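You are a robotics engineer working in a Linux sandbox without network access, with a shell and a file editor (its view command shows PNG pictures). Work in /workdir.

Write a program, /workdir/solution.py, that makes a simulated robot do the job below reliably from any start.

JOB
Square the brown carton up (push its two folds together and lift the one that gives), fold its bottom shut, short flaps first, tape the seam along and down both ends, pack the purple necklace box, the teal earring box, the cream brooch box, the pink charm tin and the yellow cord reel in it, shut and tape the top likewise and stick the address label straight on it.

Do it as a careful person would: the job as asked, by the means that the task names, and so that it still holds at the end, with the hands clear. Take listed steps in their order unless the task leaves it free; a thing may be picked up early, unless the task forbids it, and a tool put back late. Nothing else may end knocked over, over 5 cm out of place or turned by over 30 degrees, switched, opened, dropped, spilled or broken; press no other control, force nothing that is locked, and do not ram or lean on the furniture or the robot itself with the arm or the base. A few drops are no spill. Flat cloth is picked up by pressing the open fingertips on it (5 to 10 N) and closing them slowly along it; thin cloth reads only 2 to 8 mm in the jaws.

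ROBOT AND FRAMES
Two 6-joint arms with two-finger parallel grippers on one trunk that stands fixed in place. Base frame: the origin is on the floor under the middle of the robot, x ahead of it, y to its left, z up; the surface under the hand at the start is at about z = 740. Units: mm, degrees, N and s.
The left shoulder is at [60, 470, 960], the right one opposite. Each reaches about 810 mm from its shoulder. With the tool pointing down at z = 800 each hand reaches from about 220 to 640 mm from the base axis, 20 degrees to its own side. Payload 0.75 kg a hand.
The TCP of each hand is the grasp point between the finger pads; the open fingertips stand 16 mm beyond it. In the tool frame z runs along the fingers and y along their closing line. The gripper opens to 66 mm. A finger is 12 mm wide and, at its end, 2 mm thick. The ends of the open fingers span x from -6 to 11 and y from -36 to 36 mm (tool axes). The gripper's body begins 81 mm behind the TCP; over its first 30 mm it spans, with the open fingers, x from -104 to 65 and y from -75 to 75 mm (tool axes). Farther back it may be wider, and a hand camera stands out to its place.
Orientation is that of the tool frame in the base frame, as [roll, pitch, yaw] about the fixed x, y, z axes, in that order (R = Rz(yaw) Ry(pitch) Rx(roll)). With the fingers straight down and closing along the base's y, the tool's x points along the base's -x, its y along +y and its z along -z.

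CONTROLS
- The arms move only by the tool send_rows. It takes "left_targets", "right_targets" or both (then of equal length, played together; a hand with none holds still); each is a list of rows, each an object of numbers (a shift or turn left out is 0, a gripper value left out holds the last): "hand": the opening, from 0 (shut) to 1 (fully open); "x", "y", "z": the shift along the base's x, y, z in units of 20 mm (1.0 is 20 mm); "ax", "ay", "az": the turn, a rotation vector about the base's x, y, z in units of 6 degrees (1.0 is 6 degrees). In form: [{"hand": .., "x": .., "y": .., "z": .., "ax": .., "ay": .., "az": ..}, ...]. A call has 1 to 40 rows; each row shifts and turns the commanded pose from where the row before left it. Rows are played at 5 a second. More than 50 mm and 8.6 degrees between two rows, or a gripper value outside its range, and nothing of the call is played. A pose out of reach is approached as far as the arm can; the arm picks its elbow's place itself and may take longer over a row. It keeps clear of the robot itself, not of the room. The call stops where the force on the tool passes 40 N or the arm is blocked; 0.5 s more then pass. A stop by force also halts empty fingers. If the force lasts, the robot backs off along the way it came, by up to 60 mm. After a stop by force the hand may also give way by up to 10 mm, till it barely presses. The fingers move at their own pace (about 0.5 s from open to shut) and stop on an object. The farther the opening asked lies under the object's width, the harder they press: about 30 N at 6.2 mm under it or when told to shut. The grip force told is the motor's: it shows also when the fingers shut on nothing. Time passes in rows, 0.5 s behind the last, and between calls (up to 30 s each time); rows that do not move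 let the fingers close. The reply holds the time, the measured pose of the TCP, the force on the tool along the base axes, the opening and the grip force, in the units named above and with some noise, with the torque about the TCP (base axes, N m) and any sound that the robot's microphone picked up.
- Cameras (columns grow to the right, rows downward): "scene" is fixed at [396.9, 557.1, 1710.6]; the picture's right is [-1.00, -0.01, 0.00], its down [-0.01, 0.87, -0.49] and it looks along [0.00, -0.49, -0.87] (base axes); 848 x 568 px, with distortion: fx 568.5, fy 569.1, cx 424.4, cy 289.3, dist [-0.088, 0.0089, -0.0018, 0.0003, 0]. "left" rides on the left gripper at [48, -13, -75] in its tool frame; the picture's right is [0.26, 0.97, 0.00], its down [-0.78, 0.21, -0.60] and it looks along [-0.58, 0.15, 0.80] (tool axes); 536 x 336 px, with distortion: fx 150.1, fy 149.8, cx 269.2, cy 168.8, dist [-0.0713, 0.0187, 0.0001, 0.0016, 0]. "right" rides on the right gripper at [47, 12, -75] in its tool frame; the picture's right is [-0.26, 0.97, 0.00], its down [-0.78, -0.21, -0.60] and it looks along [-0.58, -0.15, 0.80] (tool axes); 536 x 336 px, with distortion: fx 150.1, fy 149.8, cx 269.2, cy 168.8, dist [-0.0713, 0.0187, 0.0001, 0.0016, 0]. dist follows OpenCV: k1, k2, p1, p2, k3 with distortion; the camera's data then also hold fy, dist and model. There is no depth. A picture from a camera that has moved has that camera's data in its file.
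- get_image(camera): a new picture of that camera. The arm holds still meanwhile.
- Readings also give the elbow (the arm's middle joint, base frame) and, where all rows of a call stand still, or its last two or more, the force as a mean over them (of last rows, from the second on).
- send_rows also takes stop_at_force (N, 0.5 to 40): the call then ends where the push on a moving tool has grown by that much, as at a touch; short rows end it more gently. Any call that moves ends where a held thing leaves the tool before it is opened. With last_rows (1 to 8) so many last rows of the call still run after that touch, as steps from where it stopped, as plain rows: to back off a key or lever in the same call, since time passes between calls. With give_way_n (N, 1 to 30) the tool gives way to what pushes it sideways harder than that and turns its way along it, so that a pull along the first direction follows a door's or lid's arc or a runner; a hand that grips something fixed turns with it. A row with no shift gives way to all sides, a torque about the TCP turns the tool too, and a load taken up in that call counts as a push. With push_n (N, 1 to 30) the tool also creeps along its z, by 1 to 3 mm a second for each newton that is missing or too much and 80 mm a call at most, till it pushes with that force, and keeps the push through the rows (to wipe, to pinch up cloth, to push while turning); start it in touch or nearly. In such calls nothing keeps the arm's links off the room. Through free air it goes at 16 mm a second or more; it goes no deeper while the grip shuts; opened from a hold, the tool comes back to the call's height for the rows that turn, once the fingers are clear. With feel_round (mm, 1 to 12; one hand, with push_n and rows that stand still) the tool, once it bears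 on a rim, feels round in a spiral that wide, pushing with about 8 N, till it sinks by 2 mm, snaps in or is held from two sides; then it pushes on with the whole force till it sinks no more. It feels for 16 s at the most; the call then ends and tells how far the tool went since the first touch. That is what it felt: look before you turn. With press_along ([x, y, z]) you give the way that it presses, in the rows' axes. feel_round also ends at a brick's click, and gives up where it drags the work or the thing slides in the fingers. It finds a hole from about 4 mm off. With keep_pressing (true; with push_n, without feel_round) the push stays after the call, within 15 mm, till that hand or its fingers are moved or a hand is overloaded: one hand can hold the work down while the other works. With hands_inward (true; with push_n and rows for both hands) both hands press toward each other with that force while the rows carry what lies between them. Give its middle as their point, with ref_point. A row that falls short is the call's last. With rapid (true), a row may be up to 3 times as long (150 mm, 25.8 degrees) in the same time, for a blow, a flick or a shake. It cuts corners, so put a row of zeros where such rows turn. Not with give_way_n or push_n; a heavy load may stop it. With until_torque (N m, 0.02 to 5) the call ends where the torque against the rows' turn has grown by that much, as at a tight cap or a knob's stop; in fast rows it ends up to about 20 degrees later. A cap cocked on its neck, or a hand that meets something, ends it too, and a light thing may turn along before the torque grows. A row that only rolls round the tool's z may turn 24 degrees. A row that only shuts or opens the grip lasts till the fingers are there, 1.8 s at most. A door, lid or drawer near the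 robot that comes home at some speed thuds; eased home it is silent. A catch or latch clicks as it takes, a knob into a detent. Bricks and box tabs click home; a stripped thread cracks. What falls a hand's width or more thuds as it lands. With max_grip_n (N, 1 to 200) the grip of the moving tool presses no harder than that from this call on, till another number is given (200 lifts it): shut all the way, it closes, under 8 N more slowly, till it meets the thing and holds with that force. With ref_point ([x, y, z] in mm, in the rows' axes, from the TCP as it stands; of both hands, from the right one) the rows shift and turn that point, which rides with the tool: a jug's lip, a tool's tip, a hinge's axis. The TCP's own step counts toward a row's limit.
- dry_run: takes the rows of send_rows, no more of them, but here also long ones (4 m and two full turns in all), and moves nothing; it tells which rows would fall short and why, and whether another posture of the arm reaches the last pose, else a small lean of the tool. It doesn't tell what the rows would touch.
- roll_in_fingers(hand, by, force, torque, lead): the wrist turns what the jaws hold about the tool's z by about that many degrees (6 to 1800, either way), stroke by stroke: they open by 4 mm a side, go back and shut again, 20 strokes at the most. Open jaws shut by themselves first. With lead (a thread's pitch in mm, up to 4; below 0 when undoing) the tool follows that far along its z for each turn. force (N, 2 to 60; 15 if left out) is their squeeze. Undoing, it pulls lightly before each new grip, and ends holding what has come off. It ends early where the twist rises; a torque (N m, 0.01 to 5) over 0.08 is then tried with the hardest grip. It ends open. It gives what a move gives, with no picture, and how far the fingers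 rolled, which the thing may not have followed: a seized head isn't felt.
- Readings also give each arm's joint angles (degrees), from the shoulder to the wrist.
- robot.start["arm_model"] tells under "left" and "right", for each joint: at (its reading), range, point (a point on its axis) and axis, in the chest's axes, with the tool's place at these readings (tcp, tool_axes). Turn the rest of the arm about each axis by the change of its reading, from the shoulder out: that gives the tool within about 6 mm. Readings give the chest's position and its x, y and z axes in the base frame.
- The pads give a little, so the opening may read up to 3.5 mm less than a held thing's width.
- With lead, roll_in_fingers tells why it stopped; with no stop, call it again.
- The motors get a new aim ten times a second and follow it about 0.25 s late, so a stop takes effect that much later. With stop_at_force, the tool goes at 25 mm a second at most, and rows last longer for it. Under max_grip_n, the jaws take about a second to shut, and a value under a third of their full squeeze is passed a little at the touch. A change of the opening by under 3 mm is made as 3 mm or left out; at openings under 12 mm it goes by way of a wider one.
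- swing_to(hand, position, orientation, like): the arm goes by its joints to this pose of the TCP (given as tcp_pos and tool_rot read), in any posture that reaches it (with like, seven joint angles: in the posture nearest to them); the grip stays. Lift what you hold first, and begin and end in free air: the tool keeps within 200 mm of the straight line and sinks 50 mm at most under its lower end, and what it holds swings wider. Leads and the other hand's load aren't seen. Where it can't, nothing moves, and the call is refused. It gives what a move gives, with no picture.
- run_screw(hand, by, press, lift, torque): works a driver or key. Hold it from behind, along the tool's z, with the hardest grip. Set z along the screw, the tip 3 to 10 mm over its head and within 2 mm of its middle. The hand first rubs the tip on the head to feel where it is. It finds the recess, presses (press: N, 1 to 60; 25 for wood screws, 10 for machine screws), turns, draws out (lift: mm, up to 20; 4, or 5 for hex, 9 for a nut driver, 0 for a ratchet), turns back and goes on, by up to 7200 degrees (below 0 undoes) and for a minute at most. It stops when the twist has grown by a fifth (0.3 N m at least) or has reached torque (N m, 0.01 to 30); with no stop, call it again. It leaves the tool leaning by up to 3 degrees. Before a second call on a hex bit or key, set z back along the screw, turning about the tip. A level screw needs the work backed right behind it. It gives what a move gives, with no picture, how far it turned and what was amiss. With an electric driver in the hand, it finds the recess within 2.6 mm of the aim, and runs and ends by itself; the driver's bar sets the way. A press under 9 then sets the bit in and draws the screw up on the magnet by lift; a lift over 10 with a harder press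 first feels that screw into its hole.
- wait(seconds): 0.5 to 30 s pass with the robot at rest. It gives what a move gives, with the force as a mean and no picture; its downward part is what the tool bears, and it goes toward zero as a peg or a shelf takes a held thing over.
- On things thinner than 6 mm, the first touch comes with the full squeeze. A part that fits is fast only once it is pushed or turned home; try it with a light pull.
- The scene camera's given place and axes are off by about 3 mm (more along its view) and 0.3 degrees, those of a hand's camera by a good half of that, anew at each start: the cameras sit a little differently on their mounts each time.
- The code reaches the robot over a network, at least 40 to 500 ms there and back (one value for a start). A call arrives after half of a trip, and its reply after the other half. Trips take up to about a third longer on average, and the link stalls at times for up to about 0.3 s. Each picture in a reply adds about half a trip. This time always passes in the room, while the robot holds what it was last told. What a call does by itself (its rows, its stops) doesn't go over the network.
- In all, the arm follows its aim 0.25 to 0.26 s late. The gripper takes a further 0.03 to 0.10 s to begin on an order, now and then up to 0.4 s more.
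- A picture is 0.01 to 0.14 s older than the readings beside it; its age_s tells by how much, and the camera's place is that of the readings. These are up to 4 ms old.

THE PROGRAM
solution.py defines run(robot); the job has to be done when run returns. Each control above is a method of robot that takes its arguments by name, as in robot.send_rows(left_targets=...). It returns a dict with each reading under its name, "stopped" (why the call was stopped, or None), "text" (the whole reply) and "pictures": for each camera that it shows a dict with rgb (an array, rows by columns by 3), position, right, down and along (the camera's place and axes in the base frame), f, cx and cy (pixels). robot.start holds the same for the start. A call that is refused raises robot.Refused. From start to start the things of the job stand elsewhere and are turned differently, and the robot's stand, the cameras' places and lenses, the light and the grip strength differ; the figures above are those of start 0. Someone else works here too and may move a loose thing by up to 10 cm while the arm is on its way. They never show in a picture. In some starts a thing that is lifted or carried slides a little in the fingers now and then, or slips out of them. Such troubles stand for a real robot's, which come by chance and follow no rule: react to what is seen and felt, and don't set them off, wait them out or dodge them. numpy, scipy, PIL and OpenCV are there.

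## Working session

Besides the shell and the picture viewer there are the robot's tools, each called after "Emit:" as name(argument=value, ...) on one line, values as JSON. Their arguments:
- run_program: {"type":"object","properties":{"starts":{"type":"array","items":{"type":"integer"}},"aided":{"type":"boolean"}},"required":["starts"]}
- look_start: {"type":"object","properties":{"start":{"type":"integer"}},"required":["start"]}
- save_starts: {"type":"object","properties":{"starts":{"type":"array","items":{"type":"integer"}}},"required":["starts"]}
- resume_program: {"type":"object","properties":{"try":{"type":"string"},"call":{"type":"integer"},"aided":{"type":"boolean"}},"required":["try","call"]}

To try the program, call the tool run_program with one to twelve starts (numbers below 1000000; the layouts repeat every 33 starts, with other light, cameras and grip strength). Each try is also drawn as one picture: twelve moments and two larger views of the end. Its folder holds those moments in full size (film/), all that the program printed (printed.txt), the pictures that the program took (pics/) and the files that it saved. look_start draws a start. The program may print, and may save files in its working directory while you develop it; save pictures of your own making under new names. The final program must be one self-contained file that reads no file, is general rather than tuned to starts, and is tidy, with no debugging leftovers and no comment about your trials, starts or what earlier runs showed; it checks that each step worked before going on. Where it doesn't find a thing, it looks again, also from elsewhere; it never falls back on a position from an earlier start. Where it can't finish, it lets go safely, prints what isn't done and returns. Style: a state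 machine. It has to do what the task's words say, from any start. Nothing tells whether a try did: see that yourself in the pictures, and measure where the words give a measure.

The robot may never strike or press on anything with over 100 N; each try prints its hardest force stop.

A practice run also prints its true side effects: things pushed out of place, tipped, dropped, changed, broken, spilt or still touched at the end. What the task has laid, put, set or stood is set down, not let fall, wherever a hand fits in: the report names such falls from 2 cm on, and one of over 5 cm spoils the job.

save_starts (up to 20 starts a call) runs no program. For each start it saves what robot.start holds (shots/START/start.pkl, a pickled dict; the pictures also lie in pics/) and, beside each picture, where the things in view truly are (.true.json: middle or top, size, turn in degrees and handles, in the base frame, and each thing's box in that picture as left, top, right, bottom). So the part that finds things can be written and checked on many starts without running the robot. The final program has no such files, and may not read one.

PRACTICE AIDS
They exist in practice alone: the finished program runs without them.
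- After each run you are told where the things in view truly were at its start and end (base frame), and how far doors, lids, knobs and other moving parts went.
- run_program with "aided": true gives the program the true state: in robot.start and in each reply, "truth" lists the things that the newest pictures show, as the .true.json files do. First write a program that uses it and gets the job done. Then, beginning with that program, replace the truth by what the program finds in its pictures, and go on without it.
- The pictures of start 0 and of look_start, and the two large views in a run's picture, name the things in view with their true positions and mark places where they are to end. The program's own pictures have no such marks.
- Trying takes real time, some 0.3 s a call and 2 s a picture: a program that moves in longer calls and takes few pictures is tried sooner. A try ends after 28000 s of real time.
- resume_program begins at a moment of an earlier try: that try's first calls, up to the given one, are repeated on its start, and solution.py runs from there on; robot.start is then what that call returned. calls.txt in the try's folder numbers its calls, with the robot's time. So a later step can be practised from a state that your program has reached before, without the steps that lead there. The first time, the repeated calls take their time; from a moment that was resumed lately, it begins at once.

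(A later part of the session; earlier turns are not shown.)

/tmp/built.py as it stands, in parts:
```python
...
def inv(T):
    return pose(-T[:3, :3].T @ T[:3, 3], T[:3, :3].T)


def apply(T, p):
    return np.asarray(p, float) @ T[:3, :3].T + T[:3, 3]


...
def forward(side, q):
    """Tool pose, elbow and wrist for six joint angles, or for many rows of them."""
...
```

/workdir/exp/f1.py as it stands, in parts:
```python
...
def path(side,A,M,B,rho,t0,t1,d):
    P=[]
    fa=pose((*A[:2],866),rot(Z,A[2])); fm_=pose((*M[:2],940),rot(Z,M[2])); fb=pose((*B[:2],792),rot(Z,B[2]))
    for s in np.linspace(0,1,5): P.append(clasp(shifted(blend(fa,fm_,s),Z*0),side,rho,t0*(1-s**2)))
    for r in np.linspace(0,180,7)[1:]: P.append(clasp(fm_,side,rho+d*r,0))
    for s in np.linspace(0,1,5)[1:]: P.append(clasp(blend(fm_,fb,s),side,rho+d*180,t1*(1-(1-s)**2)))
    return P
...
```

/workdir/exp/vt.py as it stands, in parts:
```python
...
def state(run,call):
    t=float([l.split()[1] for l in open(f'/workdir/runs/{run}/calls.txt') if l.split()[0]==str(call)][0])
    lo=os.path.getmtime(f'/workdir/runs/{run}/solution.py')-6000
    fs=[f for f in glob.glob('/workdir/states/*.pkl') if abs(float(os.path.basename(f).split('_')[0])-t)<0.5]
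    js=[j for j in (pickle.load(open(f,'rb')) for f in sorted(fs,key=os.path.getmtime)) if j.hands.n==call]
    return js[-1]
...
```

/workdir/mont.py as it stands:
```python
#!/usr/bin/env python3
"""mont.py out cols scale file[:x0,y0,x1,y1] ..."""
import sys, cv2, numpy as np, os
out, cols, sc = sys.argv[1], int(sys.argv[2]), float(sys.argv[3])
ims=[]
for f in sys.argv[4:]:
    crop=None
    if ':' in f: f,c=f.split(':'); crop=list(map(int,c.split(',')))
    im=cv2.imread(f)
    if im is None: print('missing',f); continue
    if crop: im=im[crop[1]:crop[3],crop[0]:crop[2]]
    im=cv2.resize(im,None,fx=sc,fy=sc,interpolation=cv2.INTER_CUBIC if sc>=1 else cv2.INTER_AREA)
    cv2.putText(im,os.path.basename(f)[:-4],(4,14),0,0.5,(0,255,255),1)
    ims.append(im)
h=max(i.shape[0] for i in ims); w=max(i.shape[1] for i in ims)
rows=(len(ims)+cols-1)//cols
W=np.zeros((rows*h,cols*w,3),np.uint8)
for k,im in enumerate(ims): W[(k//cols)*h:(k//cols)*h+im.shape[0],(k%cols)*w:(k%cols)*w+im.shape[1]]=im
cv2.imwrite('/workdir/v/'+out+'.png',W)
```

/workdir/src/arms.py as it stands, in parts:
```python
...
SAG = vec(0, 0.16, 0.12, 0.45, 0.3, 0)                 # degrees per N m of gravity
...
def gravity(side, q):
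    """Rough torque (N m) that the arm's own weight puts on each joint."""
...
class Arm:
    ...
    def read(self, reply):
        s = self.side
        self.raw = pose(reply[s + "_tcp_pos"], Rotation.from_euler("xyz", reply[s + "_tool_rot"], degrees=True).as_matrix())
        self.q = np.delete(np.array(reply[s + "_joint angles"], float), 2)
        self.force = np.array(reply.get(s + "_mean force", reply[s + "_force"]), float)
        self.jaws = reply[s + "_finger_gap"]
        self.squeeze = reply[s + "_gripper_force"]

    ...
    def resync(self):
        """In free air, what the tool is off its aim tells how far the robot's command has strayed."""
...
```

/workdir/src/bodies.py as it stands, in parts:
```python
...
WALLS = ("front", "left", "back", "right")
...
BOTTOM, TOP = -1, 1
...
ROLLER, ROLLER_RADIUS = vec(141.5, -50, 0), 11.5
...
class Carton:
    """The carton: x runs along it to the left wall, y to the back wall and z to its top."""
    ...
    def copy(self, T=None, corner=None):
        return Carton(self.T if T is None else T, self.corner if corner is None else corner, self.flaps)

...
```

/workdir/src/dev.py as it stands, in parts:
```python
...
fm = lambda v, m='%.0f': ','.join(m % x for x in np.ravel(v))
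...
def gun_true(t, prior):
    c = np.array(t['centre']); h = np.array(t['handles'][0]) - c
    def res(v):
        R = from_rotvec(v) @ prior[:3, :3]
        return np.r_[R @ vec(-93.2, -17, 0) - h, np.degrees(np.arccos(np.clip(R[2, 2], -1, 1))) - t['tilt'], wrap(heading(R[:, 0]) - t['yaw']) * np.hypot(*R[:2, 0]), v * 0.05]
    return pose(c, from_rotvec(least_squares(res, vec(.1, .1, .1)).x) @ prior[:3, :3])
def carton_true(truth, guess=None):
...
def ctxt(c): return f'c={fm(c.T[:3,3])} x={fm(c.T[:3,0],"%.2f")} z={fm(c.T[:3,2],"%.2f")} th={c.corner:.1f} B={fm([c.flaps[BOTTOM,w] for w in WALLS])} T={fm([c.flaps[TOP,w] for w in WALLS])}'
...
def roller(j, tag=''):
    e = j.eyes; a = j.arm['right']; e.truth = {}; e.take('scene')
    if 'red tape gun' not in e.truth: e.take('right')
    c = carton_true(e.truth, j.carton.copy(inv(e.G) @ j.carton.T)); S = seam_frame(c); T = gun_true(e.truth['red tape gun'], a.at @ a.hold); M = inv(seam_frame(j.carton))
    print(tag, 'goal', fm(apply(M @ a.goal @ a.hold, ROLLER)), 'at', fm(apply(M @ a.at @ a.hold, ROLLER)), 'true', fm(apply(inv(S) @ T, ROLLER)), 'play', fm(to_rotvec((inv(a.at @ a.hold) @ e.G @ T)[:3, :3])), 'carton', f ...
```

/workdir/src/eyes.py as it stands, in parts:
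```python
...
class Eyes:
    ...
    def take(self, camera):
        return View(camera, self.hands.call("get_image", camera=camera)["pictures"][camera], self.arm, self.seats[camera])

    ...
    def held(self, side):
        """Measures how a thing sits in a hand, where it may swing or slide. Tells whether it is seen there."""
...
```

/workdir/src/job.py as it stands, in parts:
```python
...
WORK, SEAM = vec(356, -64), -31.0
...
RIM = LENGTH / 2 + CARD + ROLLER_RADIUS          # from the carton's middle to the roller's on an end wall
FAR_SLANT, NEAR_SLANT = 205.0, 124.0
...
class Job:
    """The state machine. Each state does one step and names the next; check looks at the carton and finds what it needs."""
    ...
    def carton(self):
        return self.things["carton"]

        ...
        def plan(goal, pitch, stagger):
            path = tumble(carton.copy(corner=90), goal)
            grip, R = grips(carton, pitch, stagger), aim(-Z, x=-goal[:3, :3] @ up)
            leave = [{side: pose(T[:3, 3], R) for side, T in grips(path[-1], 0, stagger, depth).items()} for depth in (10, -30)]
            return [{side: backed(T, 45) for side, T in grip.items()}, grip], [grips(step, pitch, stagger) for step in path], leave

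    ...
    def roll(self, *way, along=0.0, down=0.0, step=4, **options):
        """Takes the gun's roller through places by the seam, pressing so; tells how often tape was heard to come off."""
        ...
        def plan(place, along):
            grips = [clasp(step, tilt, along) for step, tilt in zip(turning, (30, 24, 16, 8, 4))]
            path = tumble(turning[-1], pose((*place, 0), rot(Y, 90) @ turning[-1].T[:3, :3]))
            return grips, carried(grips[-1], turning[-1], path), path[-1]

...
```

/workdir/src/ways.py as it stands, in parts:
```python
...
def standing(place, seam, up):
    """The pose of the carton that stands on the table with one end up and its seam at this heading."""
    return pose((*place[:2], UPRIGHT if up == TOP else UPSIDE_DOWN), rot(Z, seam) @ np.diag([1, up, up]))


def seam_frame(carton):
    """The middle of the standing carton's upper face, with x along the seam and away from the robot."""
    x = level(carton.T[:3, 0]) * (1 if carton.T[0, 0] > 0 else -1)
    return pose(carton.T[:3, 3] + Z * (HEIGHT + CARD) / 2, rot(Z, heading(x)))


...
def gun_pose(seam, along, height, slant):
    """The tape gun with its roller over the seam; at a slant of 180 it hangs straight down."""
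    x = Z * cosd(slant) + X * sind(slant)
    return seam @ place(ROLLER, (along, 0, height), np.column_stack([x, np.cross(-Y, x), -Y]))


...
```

```bash
cd /workdir && cat > solution.py <<'EOF'
import sys; sys.path[:0]=['/workdir/src','/workdir/exp']
from vt import *
def run(robot):
    truth={}
    print(robot.start['text'][:900])
    for cam in ('scene','left','right'):
        r=robot.get_image(camera=cam); truth.update({t['name']:t for t in r['truth']})
    c=None
    for s in (0,180):
        g=Carton(standing(WORK,SEAM+s,BOTTOM),90); g.flaps.update({(BOTTOM,w):90. for w in WALLS}); k=carton_true(truth,g)
        if c is None or k.err<c.err: c=k
    S=seam_frame(c); print(ctxt(c),c.err)
    T=gun_true(truth['red tape gun'],gun_pose(S,-RIM,-30,124)); L=inv(S)@T
    print('roller',fm(apply(L,ROLLER),'%.1f'),'RIM',RIM,'axis',fm(L[:3,2],'%.2f'),'slant',np.degrees(np.arctan2(L[0,0],L[2,0])))
EOF
cat src/ways.py | sed -n 85,125p; sed -n 80,125p src/bodies.py
```

```text
        out[side] = place((-4, 0, 16), apply(wall, Y * CARD / 2) + seam_frame(carton)[:3, :3] @ (along, 0, 15), R)
    return out


def withdrawn(poses, by):
    return {side: backed(T, by) for side, T in poses.items()}


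def squeezing(poses, force):
    """Pushes of both hands toward each other."""
    way = unit(poses["right"][:3, 3] - poses["left"][:3, 3])
    return {side: way * SIDE[side] * force for side in SIDE}


def carried(poses, carton, path):
    """The poses of hands that hold the carton on its way."""
    return [{side: step.T @ inv(carton.T) @ T for side, T in poses.items()} for step in path]


def by_handle(along, lean, turn=0.0, aside=0.0):
    """The hand round the handle of the lying gun, in its frame."""
    return place((-4, 0, 16), (along, aside - 17, -26), rot(Z, turn) @ aim(leaning(-X, lean), x=X))


def gun_pose(seam, along, height, slant):
    """The tape gun with its roller over the seam; at a slant of 180 it hangs straight down."""
    x = Z * cosd(slant) + X * sind(slant)
    return seam @ place(ROLLER, (along, 0, height), np.column_stack([x, np.cross(-Y, x), -Y]))


def together(poses):
    """Turns a list of poses for both hands into a list for each hand."""
    return {side: [both[side] for both in poses] for side in poses[0]}


def ends(ways, index):
    return {side: way[index] for side, way in ways.items()}


def lifted(poses, by):
    return {side: shifted(T, Z * by) for side, T in poses.items()}
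class Thing:
    """A rigid thing: its pose, and its parts in its own frame."""

    def __init__(self, name, T, parts=None):
        self.name, self.T, self.parts = name, T, parts or SHAPES[name]

    def boxes(self, T=None):
        return [part.moved(self.T if T is None else T, self.name) for part in self.parts]


ROLLER, ROLLER_RADIUS = vec(141.5, -50, 0), 11.5
SHAPES = {
    "necklace box": [Box(np.eye(4), (125, 50, 28))],
    "earring box": [Box(np.eye(4), (52, 46, 32))],
    "brooch box": [Box(np.eye(4), (56, 50, 30))],
    "charm tin": [Box(np.eye(4), (48, 48, 35), drum=True)],
    "cord reel": [Box(np.eye(4), (46, 46, 36), drum=True)],
    "board": [Box(np.eye(4), (190, 300, 11))],
    "gun": [block((-152, -23), (-27.5, -6.5), (-14, 14)), block((-17, 90), (-44.5, 62.5), (-24, 24), drum=True),
            block((129.8, 153.2), (-62.2, -38.8), (-27, 26), drum=True), block((-1.5, 74.5), (-29, 47), (24, 24.6), drum=True),
            block((85, 140), (-52, -22), (-29, 25)), block((-40, 90), (-30, 26), (-29, -25))],
    "feeder": [block((-33, 85), (-60, 60), (-75, -1))],
    "label": [Box(np.eye(4), (114, 76, 0.2))],
    "easel": [block((0, 297), (-210, 210), (-4, 0), pose(R=rot(Y, -62))), block((20, 200), (-205, 205), (0, 30))],
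    "table": [block((0, 800), (-600, 600), (-30, 0))],
    "side wall": [block((-700, 800), (-900, -610), (-140, 1000))],
    "odds and ends": [block((555, 800), (-600, 600), (0, 110))],
}
GOODS = tuple(SHAPES)[:5]


class Carton:
    """The carton: x runs along it to the left wall, y to the back wall and z to its top."""

    name = "carton"

    def __init__(self, T, corner=2.0, flaps=None):
        self.T, self.corner = T, corner
        self.flaps = dict(flaps or {(end, wall): 0.0 for end in (BOTTOM, TOP) for wall in WALLS})

    def copy(self, T=None, corner=None):
        return Carton(self.T if T is None else T, self.corner if corner is None else corner, self.flaps)

    def stands(self):
        return abs(self.T[2, 2]) > 0.7
```

Emit:
resume_program(try="120_start104", call=239, aided=true)

```text
start 104: the program ran to its end; ended at 512 s after 3 calls; force stops 0; side effects: order carton back bottom is still touched; order gun is still touched; picture: runs/121_start104/film.png
truly, at the start (base frame, mm): brown carton middle [493.0, 101.0, 742.0], turned -93.0 degrees; purple necklace box middle [685.0, 334.0, 765.0], turned -109.0 degrees; brown carton inside top [448.0, 103.0, 818.0], turned -93.0 degrees; teal earring box middle [602.0, 408.0, 767.0], turned -110.0 degrees; cream brooch box middle [576.0, 318.0, 766.0], turned -109.0 degrees; pink charm tin middle [507.0, 437.0, 768.0], turned -107.0 degrees; yellow cord reel middle [480.0, 347.0, 769.0], turned -107.0 degrees; address label middle [342.0, -513.0, 815.0], turned -65.0 degrees; brown carton back bottom flap middle [396.0, -44.0, 751.0], turned to 0.0 degrees (shut 90.0, open 0.0); grey project board middle [584.0, 364.0, 745.0], turned -107.0 degrees; brown carton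 left bottom flap middle [410.0, 140.0, 748.0], turned to 0.0 degrees (shut 90.0, open 0.0); brown carton front bottom flap middle [404.0, 105.0, 742.0], turned to 0.0 degrees (shut 90.0, open 0.0); brown carton back wall middle [485.0, -49.0, 751.0], turned to 178.0 degrees (shut 90.0, open 0.0); brown carton left wall middle [495.0, 136.0, 748.0], turned to 2.0 degrees (shut 90.0, open 0.0); brown carton left top flap middle [579.0, 131.0, 748.0], turned to 0.0 degrees (shut 90.0, open 0.0); brown carton back top flap middle [574.0, -54.0, 751.0], turned to 0.0 degrees (shut 90.0, open 0.0)
truly, at the end (base frame, mm): brown carton middle [312.0, -133.0, 866.0], turned -34.0 degrees; purple necklace box middle [685.0, 334.0, 765.0], turned -109.0 degrees; brown carton inside top [355.0, -69.0, 911.0], turned -34.0 degrees; teal earring box middle [602.0, 408.0, 767.0], turned -110.0 degrees; cream brooch box middle [576.0, 318.0, 766.0], turned -109.0 degrees; pink charm tin middle [507.0, 437.0, 768.0], turned -107.0 degrees; yellow cord reel middle [480.0, 347.0, 769.0], turned -107.0 degrees; address label middle [342.0, -513.0, 815.0], turned -65.0 degrees; brown carton back bottom flap middle [382.0, -40.0, 917.0], turned to 90.4 degrees (shut 90.0, open 0.0); brown carton back wall middle [403.0, -8.0, 866.0], turned to 92.6 degrees (shut 90.0, open 0.0); red tape gun middle [198.0, 47.0, 987.0], turned -34.0 degrees; brown carton right bottom flap middle [420.0, -110.0, 910.0], turned to 94.5 degrees (shut 90.0, open 0.0); brown carton front bottom flap middle [333.0, -101.0, 917.0], turned to 90.4 degrees (shut 90.0, open 0.0); brown carton left bottom flap middle [295.0, -31.0, 909.0], turned to 95.7 degrees (shut 90.0, open 0.0); brown carton right wall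 middle [451.0, -133.0, 866.0], turned to 87.4 degrees (shut 90.0, open 0.0); brown carton left wall middle [264.0, -8.0, 866.0], turned to 87.4 degrees (shut 90.0, open 0.0)
truly, parts that move: brown carton back bottom flap turns from 90 (shut) to 0 (open) degrees: 0 at the start, -1.6 to 90.5 on the way, 90.4 at the end; brown carton left bottom flap turns from 90 (shut) to 0 (open) degrees: 0 at the start, -0.7 to 160.4 on the way, 95.7 at the end; brown carton front bottom flap turns from 90 (shut) to 0 (open) degrees: 0 at the start, -3.3 to 90.4 on the way, 90.4 at the end; brown carton back wall turns from 90 (shut) to 0 (open) degrees: 178 at the start, 45 to 178 on the way, 92.6 at the end; brown carton left wall turns from 90 (shut) to 0 (open) degrees: 2 at the start, 2 to 135 on the way, 87.4 at the end; brown carton left top flap turns from 90 (shut) to 0 (open) degrees: 0 at the start, 0 to 0 on the way, -0 at the end; brown carton back top flap turns from 90 (shut) to 0 (open) degrees: 0 at the start, 0 to 2.8 on the way, 0.4 at the end; brown carton front top flap turns from 90 (shut) to 0 (open) degrees: 0 at the start, 0 to 6 on the way, 1.1 at the end
t: 511.1
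left_tcp_pos: [395.8, -22.5, 937.3]
left_tool_rot: [-175.8, -38.6, -127.4]
left_force: [1.7, -1.2, 19.5]
left_mean force: [1.48, -0.78, 18.77]
left_torque: [0.14, 0.17, -0.14]
left_finger_gap: 65.9
left_gripper_force: 0.1
left_joint angles: [43.9, 45.9, 0.0, 50.4, 38.9, 76.8, 91.1]
left_elbow: [244.9, 292.2, 1126.1]
right_tcp_pos: [161.1, 79.7, 1005.8]
right_tool_rot: [-120.6, 25.2, -94.4]
right_force: [-5.3, 6.7, 2.9]
right_mean force: [-5.21, 5.93, 2.69]
right_torque: [0.31, 0.68, -0.25]
right_finger_gap: 23.4
right_gripper_force: 21.8
right_joint angles: [98.1, 38.0, 0.0, 64.0, -63.4, 83.1, 38.5]
right_elbow: [28.2, -241.0, 1160.0]
right joints allow a turn about the tool's z of: [130.0, -210.0]
chest position: [-0.2, 0.1, 960.0]
chest axes: [[1.0, 0.0, 0.0002], [0.0, 1.0, -0.0001], [-0.0002, 0.0001, 1.0]]
c=357,-70,866 x=-0.83,0.55,0.00 z=0.00,0.00,-1.00 th=87.4 B=90,96,90,94 T=0,0,0,0 0.60713283324435
roller -125.9,11.4,-63.2 RIM 125.0 axis -0.04,-1.00,-0.03 slant 131.92134175376566
```

```bash
cd /workdir && cat src/stub.txt; sed 's/drive(j[a-z]*)/drive(j,("flip",))/' src/stub.txt
```

```text
import sys; sys.path[:0]=['/workdir/src','/workdir/exp']
from dev import *
def run(robot):
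    out=sys.stdout; sys.stdout=open('log.txt','w',buffering=1)
    j=begin(robot); drive(j)
    sys.stdout=out; print(j.state, j.taped, len(j.packed), j.labelled)
import sys; sys.path[:0]=['/workdir/src','/workdir/exp']
from dev import *
def run(robot):
    out=sys.stdout; sys.stdout=open('log.txt','w',buffering=1)
    j=begin(robot); drive(j,("flip",))
    sys.stdout=out; print(j.state, j.taped, len(j.packed), j.labelled)
```

```bash
cd /workdir && sed 's/drive(j[a-z]*)/drive(j,("return_gun",))/' src/stub.txt > solution.py
```

```text
(no output)
```

Emit:
run_program(starts=[104,110], aided=true)

```text
start 104: the program ran to its end; ended at 661 s after 298 calls; force stops 0; side effects: order gun is still touched; picture: runs/122_start104/film.png
truly, at the start (base frame, mm): brown carton middle [493.0, 101.0, 742.0], turned -93.0 degrees; purple necklace box middle [685.0, 334.0, 765.0], turned -109.0 degrees; brown carton inside top [448.0, 103.0, 818.0], turned -93.0 degrees; teal earring box middle [602.0, 408.0, 767.0], turned -110.0 degrees; cream brooch box middle [576.0, 318.0, 766.0], turned -109.0 degrees; pink charm tin middle [507.0, 437.0, 768.0], turned -107.0 degrees; yellow cord reel middle [480.0, 347.0, 769.0], turned -107.0 degrees; address label middle [342.0, -513.0, 815.0], turned -65.0 degrees; brown carton back bottom flap middle [396.0, -44.0, 751.0], turned to 0.0 degrees (shut 90.0, open 0.0); grey project board middle [584.0, 364.0, 745.0], turned -107.0 degrees; brown carton left bottom flap middle [410.0, 140.0, 748.0], turned to 0.0 degrees (shut 90.0, open 0.0); brown carton front bottom flap middle [404.0, 105.0, 742.0], turned to 0.0 degrees (shut 90.0, open 0.0); brown carton back wall middle [485.0, -49.0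, 751.0], turned to 178.0 degrees (shut 90.0, open 0.0); brown carton left wall middle [495.0, 136.0, 748.0], turned to 2.0 degrees (shut 90.0, open 0.0); brown carton left top flap middle [579.0, 131.0, 748.0], turned to 0.0 degrees (shut 90.0, open 0.0); brown carton back top flap middle [574.0, -54.0, 751.0], turned to 0.0 degrees (shut 90.0, open 0.0)
truly, at the end (base frame, mm): brown carton middle [317.0, -129.0, 866.0], turned -34.0 degrees; purple necklace box middle [685.0, 334.0, 765.0], turned -109.0 degrees; brown carton inside top [360.0, -65.0, 911.0], turned -34.0 degrees; teal earring box middle [602.0, 408.0, 767.0], turned -110.0 degrees; cream brooch box middle [576.0, 318.0, 766.0], turned -109.0 degrees; pink charm tin middle [507.0, 437.0, 768.0], turned -107.0 degrees; yellow cord reel middle [480.0, 347.0, 769.0], turned -107.0 degrees; address label middle [342.0, -513.0, 815.0], turned -65.0 degrees; brown carton back bottom flap middle [387.0, -36.0, 917.0], turned to 90.4 degrees (shut 90.0, open 0.0); red tape gun middle [235.0, 21.0, 1124.0], turned -31.0 degrees; brown carton back wall middle [408.0, -5.0, 866.0], turned to 92.6 degrees (shut 90.0, open 0.0); brown carton right bottom flap middle [425.0, -106.0, 909.0], turned to 95.8 degrees (shut 90.0, open 0.0); brown carton left bottom flap middle [300.0, -27.0, 909.0], turned to 95.9 degrees (shut 90.0, open 0.0); brown carton front bottom flap middle [338.0, -97.0, 917.0], turned to 90.4 degrees (shut 90.0, open 0.0); brown carton left wall middle [270.0, -4.0, 866.0], turned to 87.4 degrees (shut 90.0, open 0.0); brown carton back top flap middle [408.0, -5.0, 778.0], turned to 0.7 degrees (shut 90.0, open 0.0)
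truly, parts that move: brown carton back bottom flap turns from 90 (shut) to 0 (open) degrees: 0 at the start, -0.9 to 90.6 on the way, 90.4 at the end; brown carton left bottom flap turns from 90 (shut) to 0 (open) degrees: 0 at the start, -0.5 to 160.7 on the way, 95.9 at the end; brown carton front bottom flap turns from 90 (shut) to 0 (open) degrees: 0 at the start, -0.7 to 90.5 on the way, 90.4 at the end; brown carton back wall turns from 90 (shut) to 0 (open) degrees: 178 at the start, 45 to 178 on the way, 92.6 at the end; brown carton left wall turns from 90 (shut) to 0 (open) degrees: 2 at the start, 2 to 135 on the way, 87.4 at the end; brown carton left top flap turns from 90 (shut) to 0 (open) degrees: 0 at the start, 0 to 0 on the way, 0 at the end; brown carton back top flap turns from 90 (shut) to 0 (open) degrees: 0 at the start, 0 to 3 on the way, 0.7 at the end; brown carton front top flap turns from 90 (shut) to 0 (open) degrees: 0 at the start, 0 to 6.1 on the way, 1.8 at the end
return_gun [-1] 0 False

start 110: the program ran to its end; ended at 551 s after 273 calls; force stops 0; side effects: order gun is still touched; picture: runs/122_start110/film.png
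truly, at the start (base frame, mm): purple necklace box middle [616.0, 483.0, 765.0], turned -15.0 degrees; brown carton inside top [377.0, 52.0, 818.0], turned -86.0 degrees; teal earring box middle [549.0, 395.0, 767.0], turned -15.0 degrees; cream brooch box middle [640.0, 375.0, 766.0], turned -15.0 degrees; pink charm tin middle [528.0, 297.0, 768.0], turned -12.0 degrees; yellow cord reel middle [620.0, 277.0, 769.0], turned -12.0 degrees; address label middle [454.0, -429.0, 815.0], turned -89.0 degrees; brown carton back bottom flap middle [342.0, -101.0, 751.0], turned to 0.1 degrees (shut 90.0, open 0.0); brown carton right bottom flap middle [348.0, -135.0, 744.0], turned to -0.1 degrees (shut 90.0, open 0.0); brown carton front bottom flap middle [332.0, 49.0, 742.0], turned to 0.1 degrees (shut 90.0, open 0.0); brown carton back wall middle [431.0, -95.0, 751.0], turned to 178.0 degrees (shut 90.0, open 0.0); brown carton left bottom flap middle [334.0, 84.0, 748.0], turned to 0.1 degrees (shut 90.0, open 0.0); brown carton right wall middle [433.0, -130.0, 744.0], turned to 2.0 degrees (shut 90.0, open 0.0); brown carton left wall middle [419.0, 90.0, 748.0], turned to 2.0 degrees (shut 90.0, open 0.0); brown carton back top flap middle [520.0, -89.0, 751.0], turned to 0.1 degrees (shut 90.0, open 0.0); brown carton left top flap middle [503.0, 96.0, 748.0], turned to 0.1 degrees (shut 90.0, open 0.0)
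truly, at the end (base frame, mm): brown carton middle [307.0, -129.0, 866.0], turned -32.0 degrees; purple necklace box middle [616.0, 483.0, 765.0], turned -15.0 degrees; brown carton inside top [347.0, -64.0, 911.0], turned -32.0 degrees; teal earring box middle [549.0, 395.0, 767.0], turned -15.0 degrees; pink charm tin middle [528.0, 297.0, 768.0], turned -12.0 degrees; yellow cord reel middle [620.0, 277.0, 769.0], turned -12.0 degrees; address label middle [454.0, -429.0, 815.0], turned -89.0 degrees; brown carton back bottom flap middle [373.0, -35.0, 917.0], turned to 90.4 degrees (shut 90.0, open 0.0); red tape gun middle [218.0, 20.0, 1125.0], turned -34.0 degrees; brown carton back wall middle [393.0, -2.0, 866.0], turned to 92.6 degrees (shut 90.0, open 0.0); brown carton right bottom flap middle [413.0, -104.0, 909.0], turned to 95.9 degrees (shut 90.0, open 0.0); brown carton left bottom flap middle [287.0, -28.0, 912.0], turned to 91.1 degrees (shut 90.0, open 0.0); brown carton front bottom flap middle [327.0, -97.0, 917.0], turned to 90.2 degrees (shut 90.0, open 0.0); brown carton left wall middle [255.0, -6.0, 866.0], turned to 87.4 degrees (shut 90.0, open 0.0); brown carton right wall middle [445.0, -125.0, 866.0], turned to 87.4 degrees (shut 90.0, open 0.0); brown carton right top flap middle [444.0, -125.0, 782.0], turned to 1.4 degrees (shut 90.0, open 0.0)
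truly, parts that move: brown carton back bottom flap turns from 90 (shut) to 0 (open) degrees: 0.1 at the start, -0.1 to 90.4 on the way, 90.4 at the end; brown carton right bottom flap turns from 90 (shut) to 0 (open) degrees: -0.1 at the start, -0.1 to 160.7 on the way, 95.9 at the end; brown carton front bottom flap turns from 90 (shut) to 0 (open) degrees: 0.1 at the start, -0.2 to 90.3 on the way, 90.2 at the end; brown carton back wall turns from 90 (shut) to 0 (open) degrees: 178 at the start, 45 to 178 on the way, 92.6 at the end; brown carton left bottom flap turns from 90 (shut) to 0 (open) degrees: 0.1 at the start, 0.1 to 151.9 on the way, 91.1 at the end; brown carton right wall turns from 90 (shut) to 0 (open) degrees: 2 at the start, 2 to 135 on the way, 87.4 at the end; brown carton left wall turns from 90 (shut) to 0 (open) degrees: 2 at the start, 2 to 135 on the way, 87.4 at the end; brown carton back top flap turns from 90 (shut) to 0 (open) degrees: 0.1 at the start, 0.1 to 4.3 on the way, 0.8 at the end
return_gun [-1] 0 False
```

```bash
cd /workdir && for s in 104 110; do grep grip runs/122_start$s/log.txt; sed -n '/ fetch_gun/,$p' runs/122_start$s/log.txt | cut -c1-170; done; grep -h "^grip" runs/11[89]_*/log.txt | tr '\n' ' '
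```

```text
grip [16.0, 16.0]
[223] t=504 fetch_gun
    [228] chose 0 17.4
    [240] gun 21.8 5.7
[246] t=540 hold_flaps
[255] t=562 tape_far_end
    [261] roll ((125.0, -38, 205.0),) -17 0.0 rips 1 F 32.0
    [262] roll ((125.0, 2, 205.0),) -17 0.0 rips 2 F 28.9
[268] t=590 tape_seam
    [270] roll ((104.0, 11.5, 172.0),) 0.0 10 rips 1 F 21.7
    [271] roll ((22, 11.5, 163.42),) 0.0 10 rips 4 F 13.4
    [281] roll ((22, 11.5, 163.42),) 0.0 10 rips 0 F 4.2
    [283] roll ((-100.0, 11.5, 150.0),) 0.0 10 rips 6 F 18.6
[284] t=634 tape_near_end
    [288] held gun moved 2/1 0.36 ERR -1,-6,-2
    [290] roll ((-125.0, -8, 124.0),) 11 0.0 rips 0 F 31.7
    [293] roll ((-125.0, -24, 124.0),) 12 0.0 rips 0 F 30.3
    [294] roll ((-125.0, -50.0, 124.0),) 16 0.0 rips 1 F 8.6
    [296] heard: snap
[298] t=661 return_gun
grip [19.8, 20.8]
[198] t=399 fetch_gun
    [203] chose 1 11.5
    [215] gun 22.0 5.8
[221] t=432 hold_flaps
[230] t=454 tape_far_end
    [236] roll ((125.0, -38, 205.0),) -17 0.0 rips 1 F 31.7
    [237] roll ((125.0, 2, 205.0),) -17 0.0 rips 2 F 27.6
[243] t=482 tape_seam
    [245] roll ((104.0, 11.5, 172.0),) 0.0 10 rips 1 F 20.1
    [246] roll ((22, 11.5, 163.42),) 0.0 10 rips 5 F 2.6
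    [256] roll ((22, 11.5, 163.42),) 0.0 10 rips 0 F 7.9
    [258] roll ((-100.0, 11.5, 150.0),) 0.0 10 rips 7 F 18.4
[259] t=525 tape_near_end
    [265] roll ((-125.0, -8, 124.0),) 11 0.0 rips 1 F 14.7
    [268] roll ((-125.0, -24, 124.0),) 12 0.0 rips 1 F 31.0
    [269] roll ((-125.0, -50.0, 124.0),) 16 0.0 rips 1 F 9.3
    [271] heard: snap
[273] t=551 return_gun
grip [25.2, 25.6] grip [24.6, 26.2] grip [25.8, 25.6] grip [22.8, 23.1] grip [26.0, 23.2] grip [23.2, 23.3] grip [19.9, 21.1] grip [23.0, 22.6] grip [18.3, 19.6] grip [25.4, 25.6] grip [23.1, 22.6] grip [17.4, 17.0] grip [18.5, 19.3] grip [25.7, 24.9] grip [25.7, 25.7] grip [25.9, 25.3] grip [19.3, 20.4] grip [25.6, 25.9] grip [25.4, 25.2] grip [17.4, 17.5] grip [25.7, 25.5] grip [15.4, 16.7] grip [24.6, 25.2] grip [25.6, 25.6] 
```

```bash
cd /workdir && cat >> exp/vt.py <<'EOF'
def graft(robot,run,call):
    """the job of a dev run, put on the robot as it stands in another try of that start"""
    j=state(run,call); j.hands.robot=robot; j.hands.reply=robot.start
    for h,a in j.arm.items():
        a.read(robot.start); a.command=forward(h,a.q-SAG*gravity(h,a.q))[0]; a.aimed=a.q.copy(); a.drift=np.zeros(6); a.push=np.zeros(3)
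        a.command=a.plan([(a.aimed,a.push)])[0][0]
    e=j.eyes; e.truth={}; [e.take(c) for c in ('scene','left','right')]
    c=carton_true(e.truth,j.carton.copy(inv(e.G)@j.carton.T)); j.things['carton']=j.carton.copy(e.G@c.T,c.corner)
    return j
EOF
cat > solution.py <<'EOF'
import sys; sys.path[:0]=['/workdir/src','/workdir/exp']
from vt import *
def run(robot):
    j=graft(robot,'122_start104',284); j.eyes.held('right'); j.aside=0
    Job.note=lambda *a:None
    def R(*a,**k): j.roll(*a,**k); roller(j); 
    R((-RIM - 6, -10, NEAR_SLANT), least=2, rest=0)
    R((-RIM - 6, -17, NEAR_SLANT), rest=0)
    R((-RIM, -24, NEAR_SLANT), along=12, least=5, rest=0)
    for z in (-30,-36,-43,-50,-43,-36,-30,-24,-18,-12): R((-RIM, z, NEAR_SLANT), along=16, step=3, rest=2)
EOF
```

```text
(no output)
```

Emit:
resume_program(try="120_start104", call=240, aided=true)

```text
start 104: the program ran to its end; ended at 539 s after 32 calls; force stops 0; side effects: order carton back bottom is still touched; order gun is still touched; picture: runs/123_start104/film.png
truly, at the start (base frame, mm): brown carton middle [493.0, 101.0, 742.0], turned -93.0 degrees; purple necklace box middle [685.0, 334.0, 765.0], turned -109.0 degrees; brown carton inside top [448.0, 103.0, 818.0], turned -93.0 degrees; teal earring box middle [602.0, 408.0, 767.0], turned -110.0 degrees; cream brooch box middle [576.0, 318.0, 766.0], turned -109.0 degrees; pink charm tin middle [507.0, 437.0, 768.0], turned -107.0 degrees; yellow cord reel middle [480.0, 347.0, 769.0], turned -107.0 degrees; address label middle [342.0, -513.0, 815.0], turned -65.0 degrees; brown carton back bottom flap middle [396.0, -44.0, 751.0], turned to 0.0 degrees (shut 90.0, open 0.0); grey project board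 middle [584.0, 364.0, 745.0], turned -107.0 degrees; brown carton left bottom flap middle [410.0, 140.0, 748.0], turned to 0.0 degrees (shut 90.0, open 0.0); brown carton front bottom flap middle [404.0, 105.0, 742.0], turned to 0.0 degrees (shut 90.0, open 0.0); brown carton back wall middle [485.0, -49.0, 751.0], turned to 178.0 degrees (shut 90.0, open 0.0); brown carton left wall middle [495.0, 136.0, 748.0], turned to 2.0 degrees (shut 90.0, open 0.0); brown carton left top flap middle [579.0, 131.0, 748.0], turned to 0.0 degrees (shut 90.0, open 0.0); brown carton back top flap middle [574.0, -54.0, 751.0], turned to 0.0 degrees (shut 90.0, open 0.0)
truly, at the end (base frame, mm): brown carton middle [312.0, -133.0, 866.0], turned -34.0 degrees; purple necklace box middle [685.0, 334.0, 765.0], turned -109.0 degrees; brown carton inside top [355.0, -69.0, 911.0], turned -34.0 degrees; teal earring box middle [602.0, 408.0, 767.0], turned -110.0 degrees; cream brooch box middle [576.0, 318.0, 766.0], turned -109.0 degrees; pink charm tin middle [507.0, 437.0, 768.0], turned -107.0 degrees; yellow cord reel middle [480.0, 347.0, 769.0], turned -107.0 degrees; address label middle [342.0, -513.0, 815.0], turned -65.0 degrees; brown carton back bottom flap middle [382.0, -41.0, 917.0], turned to 90.4 degrees (shut 90.0, open 0.0); brown carton back wall middle [403.0, -9.0, 866.0], turned to 92.5 degrees (shut 90.0, open 0.0); red tape gun middle [185.0, 42.0, 1006.0], turned -41.0 degrees; brown carton right bottom flap middle [420.0, -110.0, 910.0], turned to 94.5 degrees (shut 90.0, open 0.0); brown carton front bottom flap middle [333.0, -101.0, 917.0], turned to 90.3 degrees (shut 90.0, open 0.0); brown carton left bottom flap middle [295.0, -31.0, 909.0], turned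 to 95.7 degrees (shut 90.0, open 0.0); brown carton right wall middle [451.0, -133.0, 866.0], turned to 87.5 degrees (shut 90.0, open 0.0); brown carton left wall middle [264.0, -9.0, 866.0], turned to 87.5 degrees (shut 90.0, open 0.0)
truly, parts that move: brown carton back bottom flap turns from 90 (shut) to 0 (open) degrees: 0 at the start, 0 to 90.4 on the way, 90.4 at the end; brown carton left bottom flap turns from 90 (shut) to 0 (open) degrees: 0 at the start, 0 to 95.7 on the way, 95.7 at the end; brown carton front bottom flap turns from 90 (shut) to 0 (open) degrees: 0 at the start, 0 to 90.4 on the way, 90.3 at the end; brown carton back wall turns from 90 (shut) to 0 (open) degrees: 178 at the start, 92.5 to 178 on the way, 92.5 at the end; brown carton left wall turns from 90 (shut) to 0 (open) degrees: 2 at the start, 2 to 87.5 on the way, 87.5 at the end; brown carton left top flap turns from 90 (shut) to 0 (open) degrees: 0 at the start, 0 to 0 on the way, 0 at the end; brown carton back top flap turns from 90 (shut) to 0 (open) degrees: 0 at the start, 0 to 0 on the way, 0 at the end; brown carton right bottom flap turns from 90 (shut) to 0 (open) degrees: 94.5 at the start, 94.5 to 94.5 on the way, 94.5 at the end
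    [290] held gun moved 10/6 0.38 ERR -1,-6,-2
 goal -131,0,-10 at -132,0,-18 true -134,6,-16 play -0,1,-0 carton -0,-0 F 20,-18,-7 rips 14
 goal -131,0,-17 at -131,-2,-25 true -132,3,-23 play 0,1,-0 carton -0,-0 F -3,3,2 rips 14
 goal -125,0,-24 at -122,1,-33 true -127,2,-35 play 2,-0,-1 carton 0,0 F -26,18,-3 rips 15
 goal -125,0,-30 at -121,1,-39 true -125,3,-39 play 2,-0,-1 carton 0,0 F -19,8,2 rips 16
 goal -125,0,-36 at -120,3,-45 true -127,4,-49 play 4,-1,-2 carton 0,0 F -10,-2,3 rips 16
 goal -125,0,-43 at -120,3,-51 true -127,3,-54 play 5,-1,-2 carton 0,-0 F -12,1,4 rips 16
 goal -125,0,-50 at -119,4,-57 true -128,4,-61 play 5,-1,-2 carton 0,-0 F -13,1,4 rips 16
 goal -125,0,-43 at -118,4,-55 true -128,5,-61 play 7,-2,-3 carton 0,-0 F -8,2,-12 rips 16
 goal -125,0,-36 at -116,3,-51 true -129,4,-59 play 9,-2,-4 carton 0,-0 F -8,3,-14 rips 16
 goal -125,0,-30 at -115,3,-46 true -130,3,-56 play 12,-3,-4 carton 0,-0 F -6,0,-14 rips 16
 goal -125,0,-24 at -114,3,-41 true -130,1,-53 play 12,-4,-5 carton 0,-0 F -6,2,-15 rips 16
 goal -125,0,-18 at -113,2,-33 true -129,1,-45 play 13,-4,-5 carton 0,-0 F -6,2,-14 rips 16
 goal -125,0,-12 at -113,2,-29 true -131,-1,-42 play 14,-4,-5 carton 0,-0 F -6,2,-15 rips 16
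```

```bash
cd /workdir && cp runs/121_start104/solution.py solution.py && sed -i "s/    print(robot.start\['text'\]\[:900\])/    print([l for l in robot.start['text'].split(chr(10)) if 'right_f' in l or 'heard' in l])/" solution.py && cp solution.py exp/where_roller.txt
```

```text
(no output)
```

Emit:
resume_program(try="120_start104", call=253, aided=true)

```text
start 104: the program ran to its end; ended at 540 s after 3 calls; force stops 0; side effects: order carton back bottom is still touched; order gun is still touched; picture: runs/124_start104/film.png
truly, at the start (base frame, mm): brown carton middle [493.0, 101.0, 742.0], turned -93.0 degrees; purple necklace box middle [685.0, 334.0, 765.0], turned -109.0 degrees; brown carton inside top [448.0, 103.0, 818.0], turned -93.0 degrees; teal earring box middle [602.0, 408.0, 767.0], turned -110.0 degrees; cream brooch box middle [576.0, 318.0, 766.0], turned -109.0 degrees; pink charm tin middle [507.0, 437.0, 768.0], turned -107.0 degrees; yellow cord reel middle [480.0, 347.0, 769.0], turned -107.0 degrees; address label middle [342.0, -513.0, 815.0], turned -65.0 degrees; brown carton back bottom flap middle [396.0, -44.0, 751.0], turned to 0.0 degrees (shut 90.0, open 0.0); grey project board middle [584.0, 364.0, 745.0], turned -107.0 degrees; brown carton left bottom flap middle [410.0, 140.0, 748.0], turned to 0.0 degrees (shut 90.0, open 0.0); brown carton front bottom flap middle [404.0, 105.0, 742.0], turned to 0.0 degrees (shut 90.0, open 0.0); brown carton back wall middle [485.0, -49.0, 751.0], turned to 178.0 degrees (shut 90.0, open 0.0); brown carton left wall middle [495.0, 136.0, 748.0], turned to 2.0 degrees (shut 90.0, open 0.0); brown carton left top flap middle [579.0, 131.0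, 748.0], turned to 0.0 degrees (shut 90.0, open 0.0); brown carton back top flap middle [574.0, -54.0, 751.0], turned to 0.0 degrees (shut 90.0, open 0.0)
truly, at the end (base frame, mm): brown carton middle [312.0, -133.0, 866.0], turned -34.0 degrees; purple necklace box middle [685.0, 334.0, 765.0], turned -109.0 degrees; brown carton inside top [355.0, -69.0, 911.0], turned -34.0 degrees; teal earring box middle [602.0, 408.0, 767.0], turned -110.0 degrees; cream brooch box middle [576.0, 318.0, 766.0], turned -109.0 degrees; pink charm tin middle [507.0, 437.0, 768.0], turned -107.0 degrees; yellow cord reel middle [480.0, 347.0, 769.0], turned -107.0 degrees; address label middle [342.0, -513.0, 815.0], turned -65.0 degrees; brown carton back bottom flap middle [381.0, -40.0, 917.0], turned to 90.4 degrees (shut 90.0, open 0.0); brown carton back wall middle [403.0, -9.0, 866.0], turned to 92.6 degrees (shut 90.0, open 0.0); red tape gun middle [188.0, 36.0, 1008.0], turned -34.0 degrees; brown carton right bottom flap middle [420.0, -110.0, 910.0], turned to 94.5 degrees (shut 90.0, open 0.0); brown carton front bottom flap middle [333.0, -101.0, 917.0], turned to 90.3 degrees (shut 90.0, open 0.0); brown carton left bottom flap middle [295.0, -31.0, 909.0], turned to 95.7 degrees (shut 90.0, open 0.0); brown carton right wall middle [450.0, -133.0, 866.0], turned to 87.4 degrees (shut 90.0, open 0.0); brown carton left wall middle [264.0, -8.0, 866.0], turned to 87.4 degrees (shut 90.0, open 0.0)
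truly, parts that move: brown carton back bottom flap turns from 90 (shut) to 0 (open) degrees: 0 at the start, 0 to 90.4 on the way, 90.4 at the end; brown carton left bottom flap turns from 90 (shut) to 0 (open) degrees: 0 at the start, 0 to 95.7 on the way, 95.7 at the end; brown carton front bottom flap turns from 90 (shut) to 0 (open) degrees: 0 at the start, 0 to 90.4 on the way, 90.3 at the end; brown carton back wall turns from 90 (shut) to 0 (open) degrees: 178 at the start, 92.6 to 178 on the way, 92.6 at the end; brown carton left wall turns from 90 (shut) to 0 (open) degrees: 2 at the start, 2 to 87.4 on the way, 87.4 at the end; brown carton left top flap turns from 90 (shut) to 0 (open) degrees: 0 at the start, 0 to 0 on the way, 0 at the end; brown carton back top flap turns from 90 (shut) to 0 (open) degrees: 0 at the start, 0 to 0 on the way, 0 at the end; brown carton right bottom flap turns from 90 (shut) to 0 (open) degrees: 94.5 at the start, 94.5 to 94.5 on the way, 94.5 at the end
['right_force: [-5.3, 21.6, -5.1]', 'right_finger_gap: 23.0']
c=357,-71,866 x=-0.83,0.56,-0.00 z=0.00,-0.00,-1.00 th=87.4 B=90,96,90,94 T=0,0,0,0 0.5972566364770486
roller -126.5,-3.7,-41.3 RIM 125.0 axis -0.04,-1.00,-0.04 slant 131.23361974646457
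```

Emit:
resume_program(try="120_start110", call=284, aided=true)

```text
start 110: the program ran to its end; ended at 620 s after 3 calls; force stops 0; side effects: order carton front bottom is still touched; order gun is still touched; picture: runs/125_start110/film.png
truly, at the start (base frame, mm): purple necklace box middle [616.0, 483.0, 765.0], turned -15.0 degrees; brown carton inside top [377.0, 52.0, 818.0], turned -86.0 degrees; teal earring box middle [549.0, 395.0, 767.0], turned -15.0 degrees; cream brooch box middle [640.0, 375.0, 766.0], turned -15.0 degrees; pink charm tin middle [528.0, 297.0, 768.0], turned -12.0 degrees; yellow cord reel middle [620.0, 277.0, 769.0], turned -12.0 degrees; address label middle [454.0, -429.0, 815.0], turned -89.0 degrees; brown carton back bottom flap middle [342.0, -101.0, 751.0], turned to 0.1 degrees (shut 90.0, open 0.0); brown carton right bottom flap middle [348.0, -135.0, 744.0], turned to -0.1 degrees (shut 90.0, open 0.0); brown carton front bottom flap middle [332.0, 49.0, 742.0], turned to 0.1 degrees (shut 90.0, open 0.0); brown carton back wall middle [431.0, -95.0, 751.0], turned to 178.0 degrees (shut 90.0, open 0.0); brown carton left bottom flap middle [334.0, 84.0, 748.0], turned to 0.1 degrees (shut 90.0, open 0.0); brown carton right wall middle [433.0, -130.0, 744.0], turned to 2.0 degrees (shut 90.0, open 0.0); brown carton left wall middle [419.0, 90.0, 748.0], turned to 2.0 degrees (shut 90.0, open 0.0); brown carton back top flap middle [520.0, -89.0, 751.0], turned to 0.1 degrees (shut 90.0, open 0.0); brown carton left top flap middle [503.0, 96.0, 748.0], turned to 0.1 degrees (shut 90.0, open 0.0)
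truly, at the end (base frame, mm): brown carton middle [395.0, -3.0, 866.0], turned 147.0 degrees; purple necklace box middle [616.0, 483.0, 765.0], turned -15.0 degrees; brown carton inside top [353.0, -68.0, 911.0], turned 147.0 degrees; teal earring box middle [549.0, 395.0, 767.0], turned -15.0 degrees; cream brooch box middle [640.0, 375.0, 766.0], turned -15.0 degrees; pink charm tin middle [528.0, 297.0, 768.0], turned -12.0 degrees; yellow cord reel middle [620.0, 277.0, 769.0], turned -12.0 degrees; address label middle [454.0, -429.0, 815.0], turned -89.0 degrees; brown carton front bottom flap middle [374.0, -36.0, 917.0], turned to 90.4 degrees (shut 90.0, open 0.0); red tape gun middle [190.0, 46.0, 1022.0], turned -36.0 degrees; brown carton left bottom flap middle [413.0, -105.0, 911.0], turned to 93.1 degrees (shut 90.0, open 0.0); brown carton right bottom flap middle [287.0, -28.0, 909.0], turned to 96.0 degrees (shut 90.0, open 0.0); brown carton back bottom flap middle [327.0, -97.0, 917.0], turned to 90.3 degrees (shut 90.0, open 0.0); brown carton left wall middle [444.0, -127.0, 866.0], turned to 87.4 degrees (shut 90.0, open 0.0); brown carton right wall middle [256.0, -6.0, 866.0], turned to 87.4 degrees (shut 90.0, open 0.0); brown carton back wall middle [306.0, -129.0, 866.0], turned to 92.6 degrees (shut 90.0, open 0.0)
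truly, parts that move: brown carton back bottom flap turns from 90 (shut) to 0 (open) degrees: 0.1 at the start, 0.1 to 90.5 on the way, 90.3 at the end; brown carton right bottom flap turns from 90 (shut) to 0 (open) degrees: -0.1 at the start, -0.1 to 161.2 on the way, 96 at the end; brown carton front bottom flap turns from 90 (shut) to 0 (open) degrees: 0.1 at the start, 0.1 to 90.4 on the way, 90.4 at the end; brown carton back wall turns from 90 (shut) to 0 (open) degrees: 178 at the start, 45 to 178 on the way, 92.6 at the end; brown carton left bottom flap turns from 90 (shut) to 0 (open) degrees: 0.1 at the start, 0.1 to 156.2 on the way, 93.1 at the end; brown carton right wall turns from 90 (shut) to 0 (open) degrees: 2 at the start, 2 to 135 on the way, 87.4 at the end; brown carton left wall turns from 90 (shut) to 0 (open) degrees: 2 at the start, 2 to 135 on the way, 87.4 at the end; brown carton back top flap turns from 90 (shut) to 0 (open) degrees: 0.1 at the start, -0.7 to 5.8 on the way, 0.3 at the end
['right_force: [-4.7, 29.2, -1.0]', 'right_finger_gap: 21.7']
c=350,-66,866 x=0.84,-0.54,-0.00 z=0.00,0.00,-1.00 th=87.4 B=90,93,90,96 T=0,0,0,0 0.6702163108626764
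roller -125.8,4.0,-29.3 RIM 125.0 axis -0.06,-1.00,0.00 slant 132.8223987647545
```

```bash
cd /workdir && P=runs/120_start110/pics; python3 mont.py m 3 1.3 $P/308_scene.png:330,130,650,370 $P/339_scene.png:330,130,650,370 $P/340_left.png:150,0,470,240 $P/360_scene.png:330,130,650,370 $P/361_left.png:100,0,420,240 $P/362_right.png:100,0,420,240 $P/424_scene.png:330,130,650,370 $P/444_scene.png:330,130,650,370 $P/445_left.png:100,0,420,240
```

```text
(no output)
```

View /workdir/v/m.png

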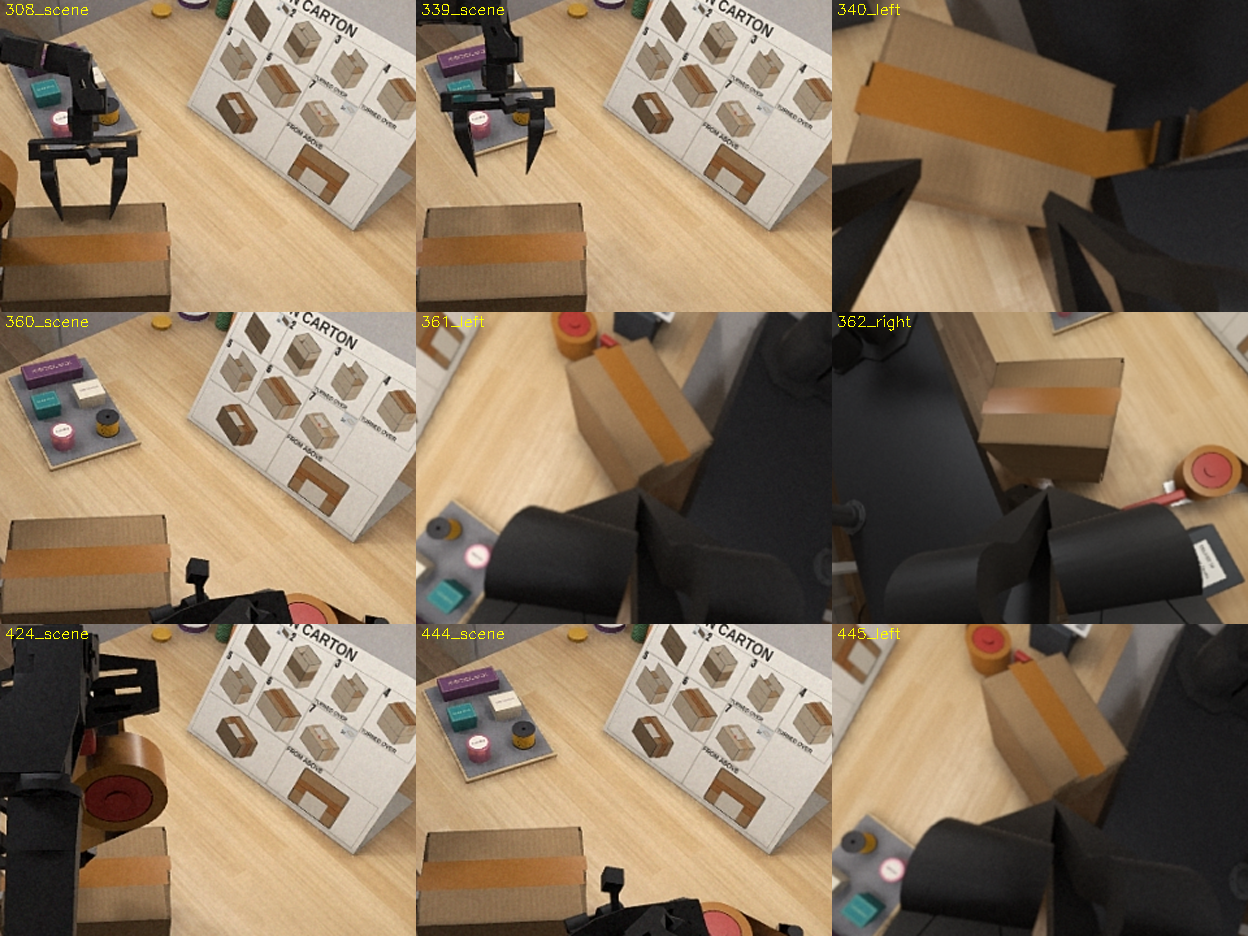

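```bash
cd /workdir && cat > solution.py <<'EOF'
import sys; sys.path[:0]=['/workdir/src','/workdir/exp']
from vt import *
def run(robot):
    print([l for l in robot.start['text'].split(chr(10)) if 'right_f' in l or 'heard' in l])
    j=graft(robot,'122_start110',259); j.eyes.held('right'); j.aside=0; roller(j)
    Job.note=lambda *a:None
    def R(*a,**k): j.roll(*a,**k); roller(j); 
    j.roll((-RIM - 8, -30, NEAR_SLANT)); j.arm['right'].resync()
    for z in list(range(-30,0,4))+list(range(-6,-60,-4)):
        j.roll((-RIM - 6, z, NEAR_SLANT),least=2,rest=0); R((-RIM, z, NEAR_SLANT), along=10, least=4, rest=2)
        j.roll((-RIM - 6, z, NEAR_SLANT),least=2,rest=0)
EOF
```

```text
(no output)
```

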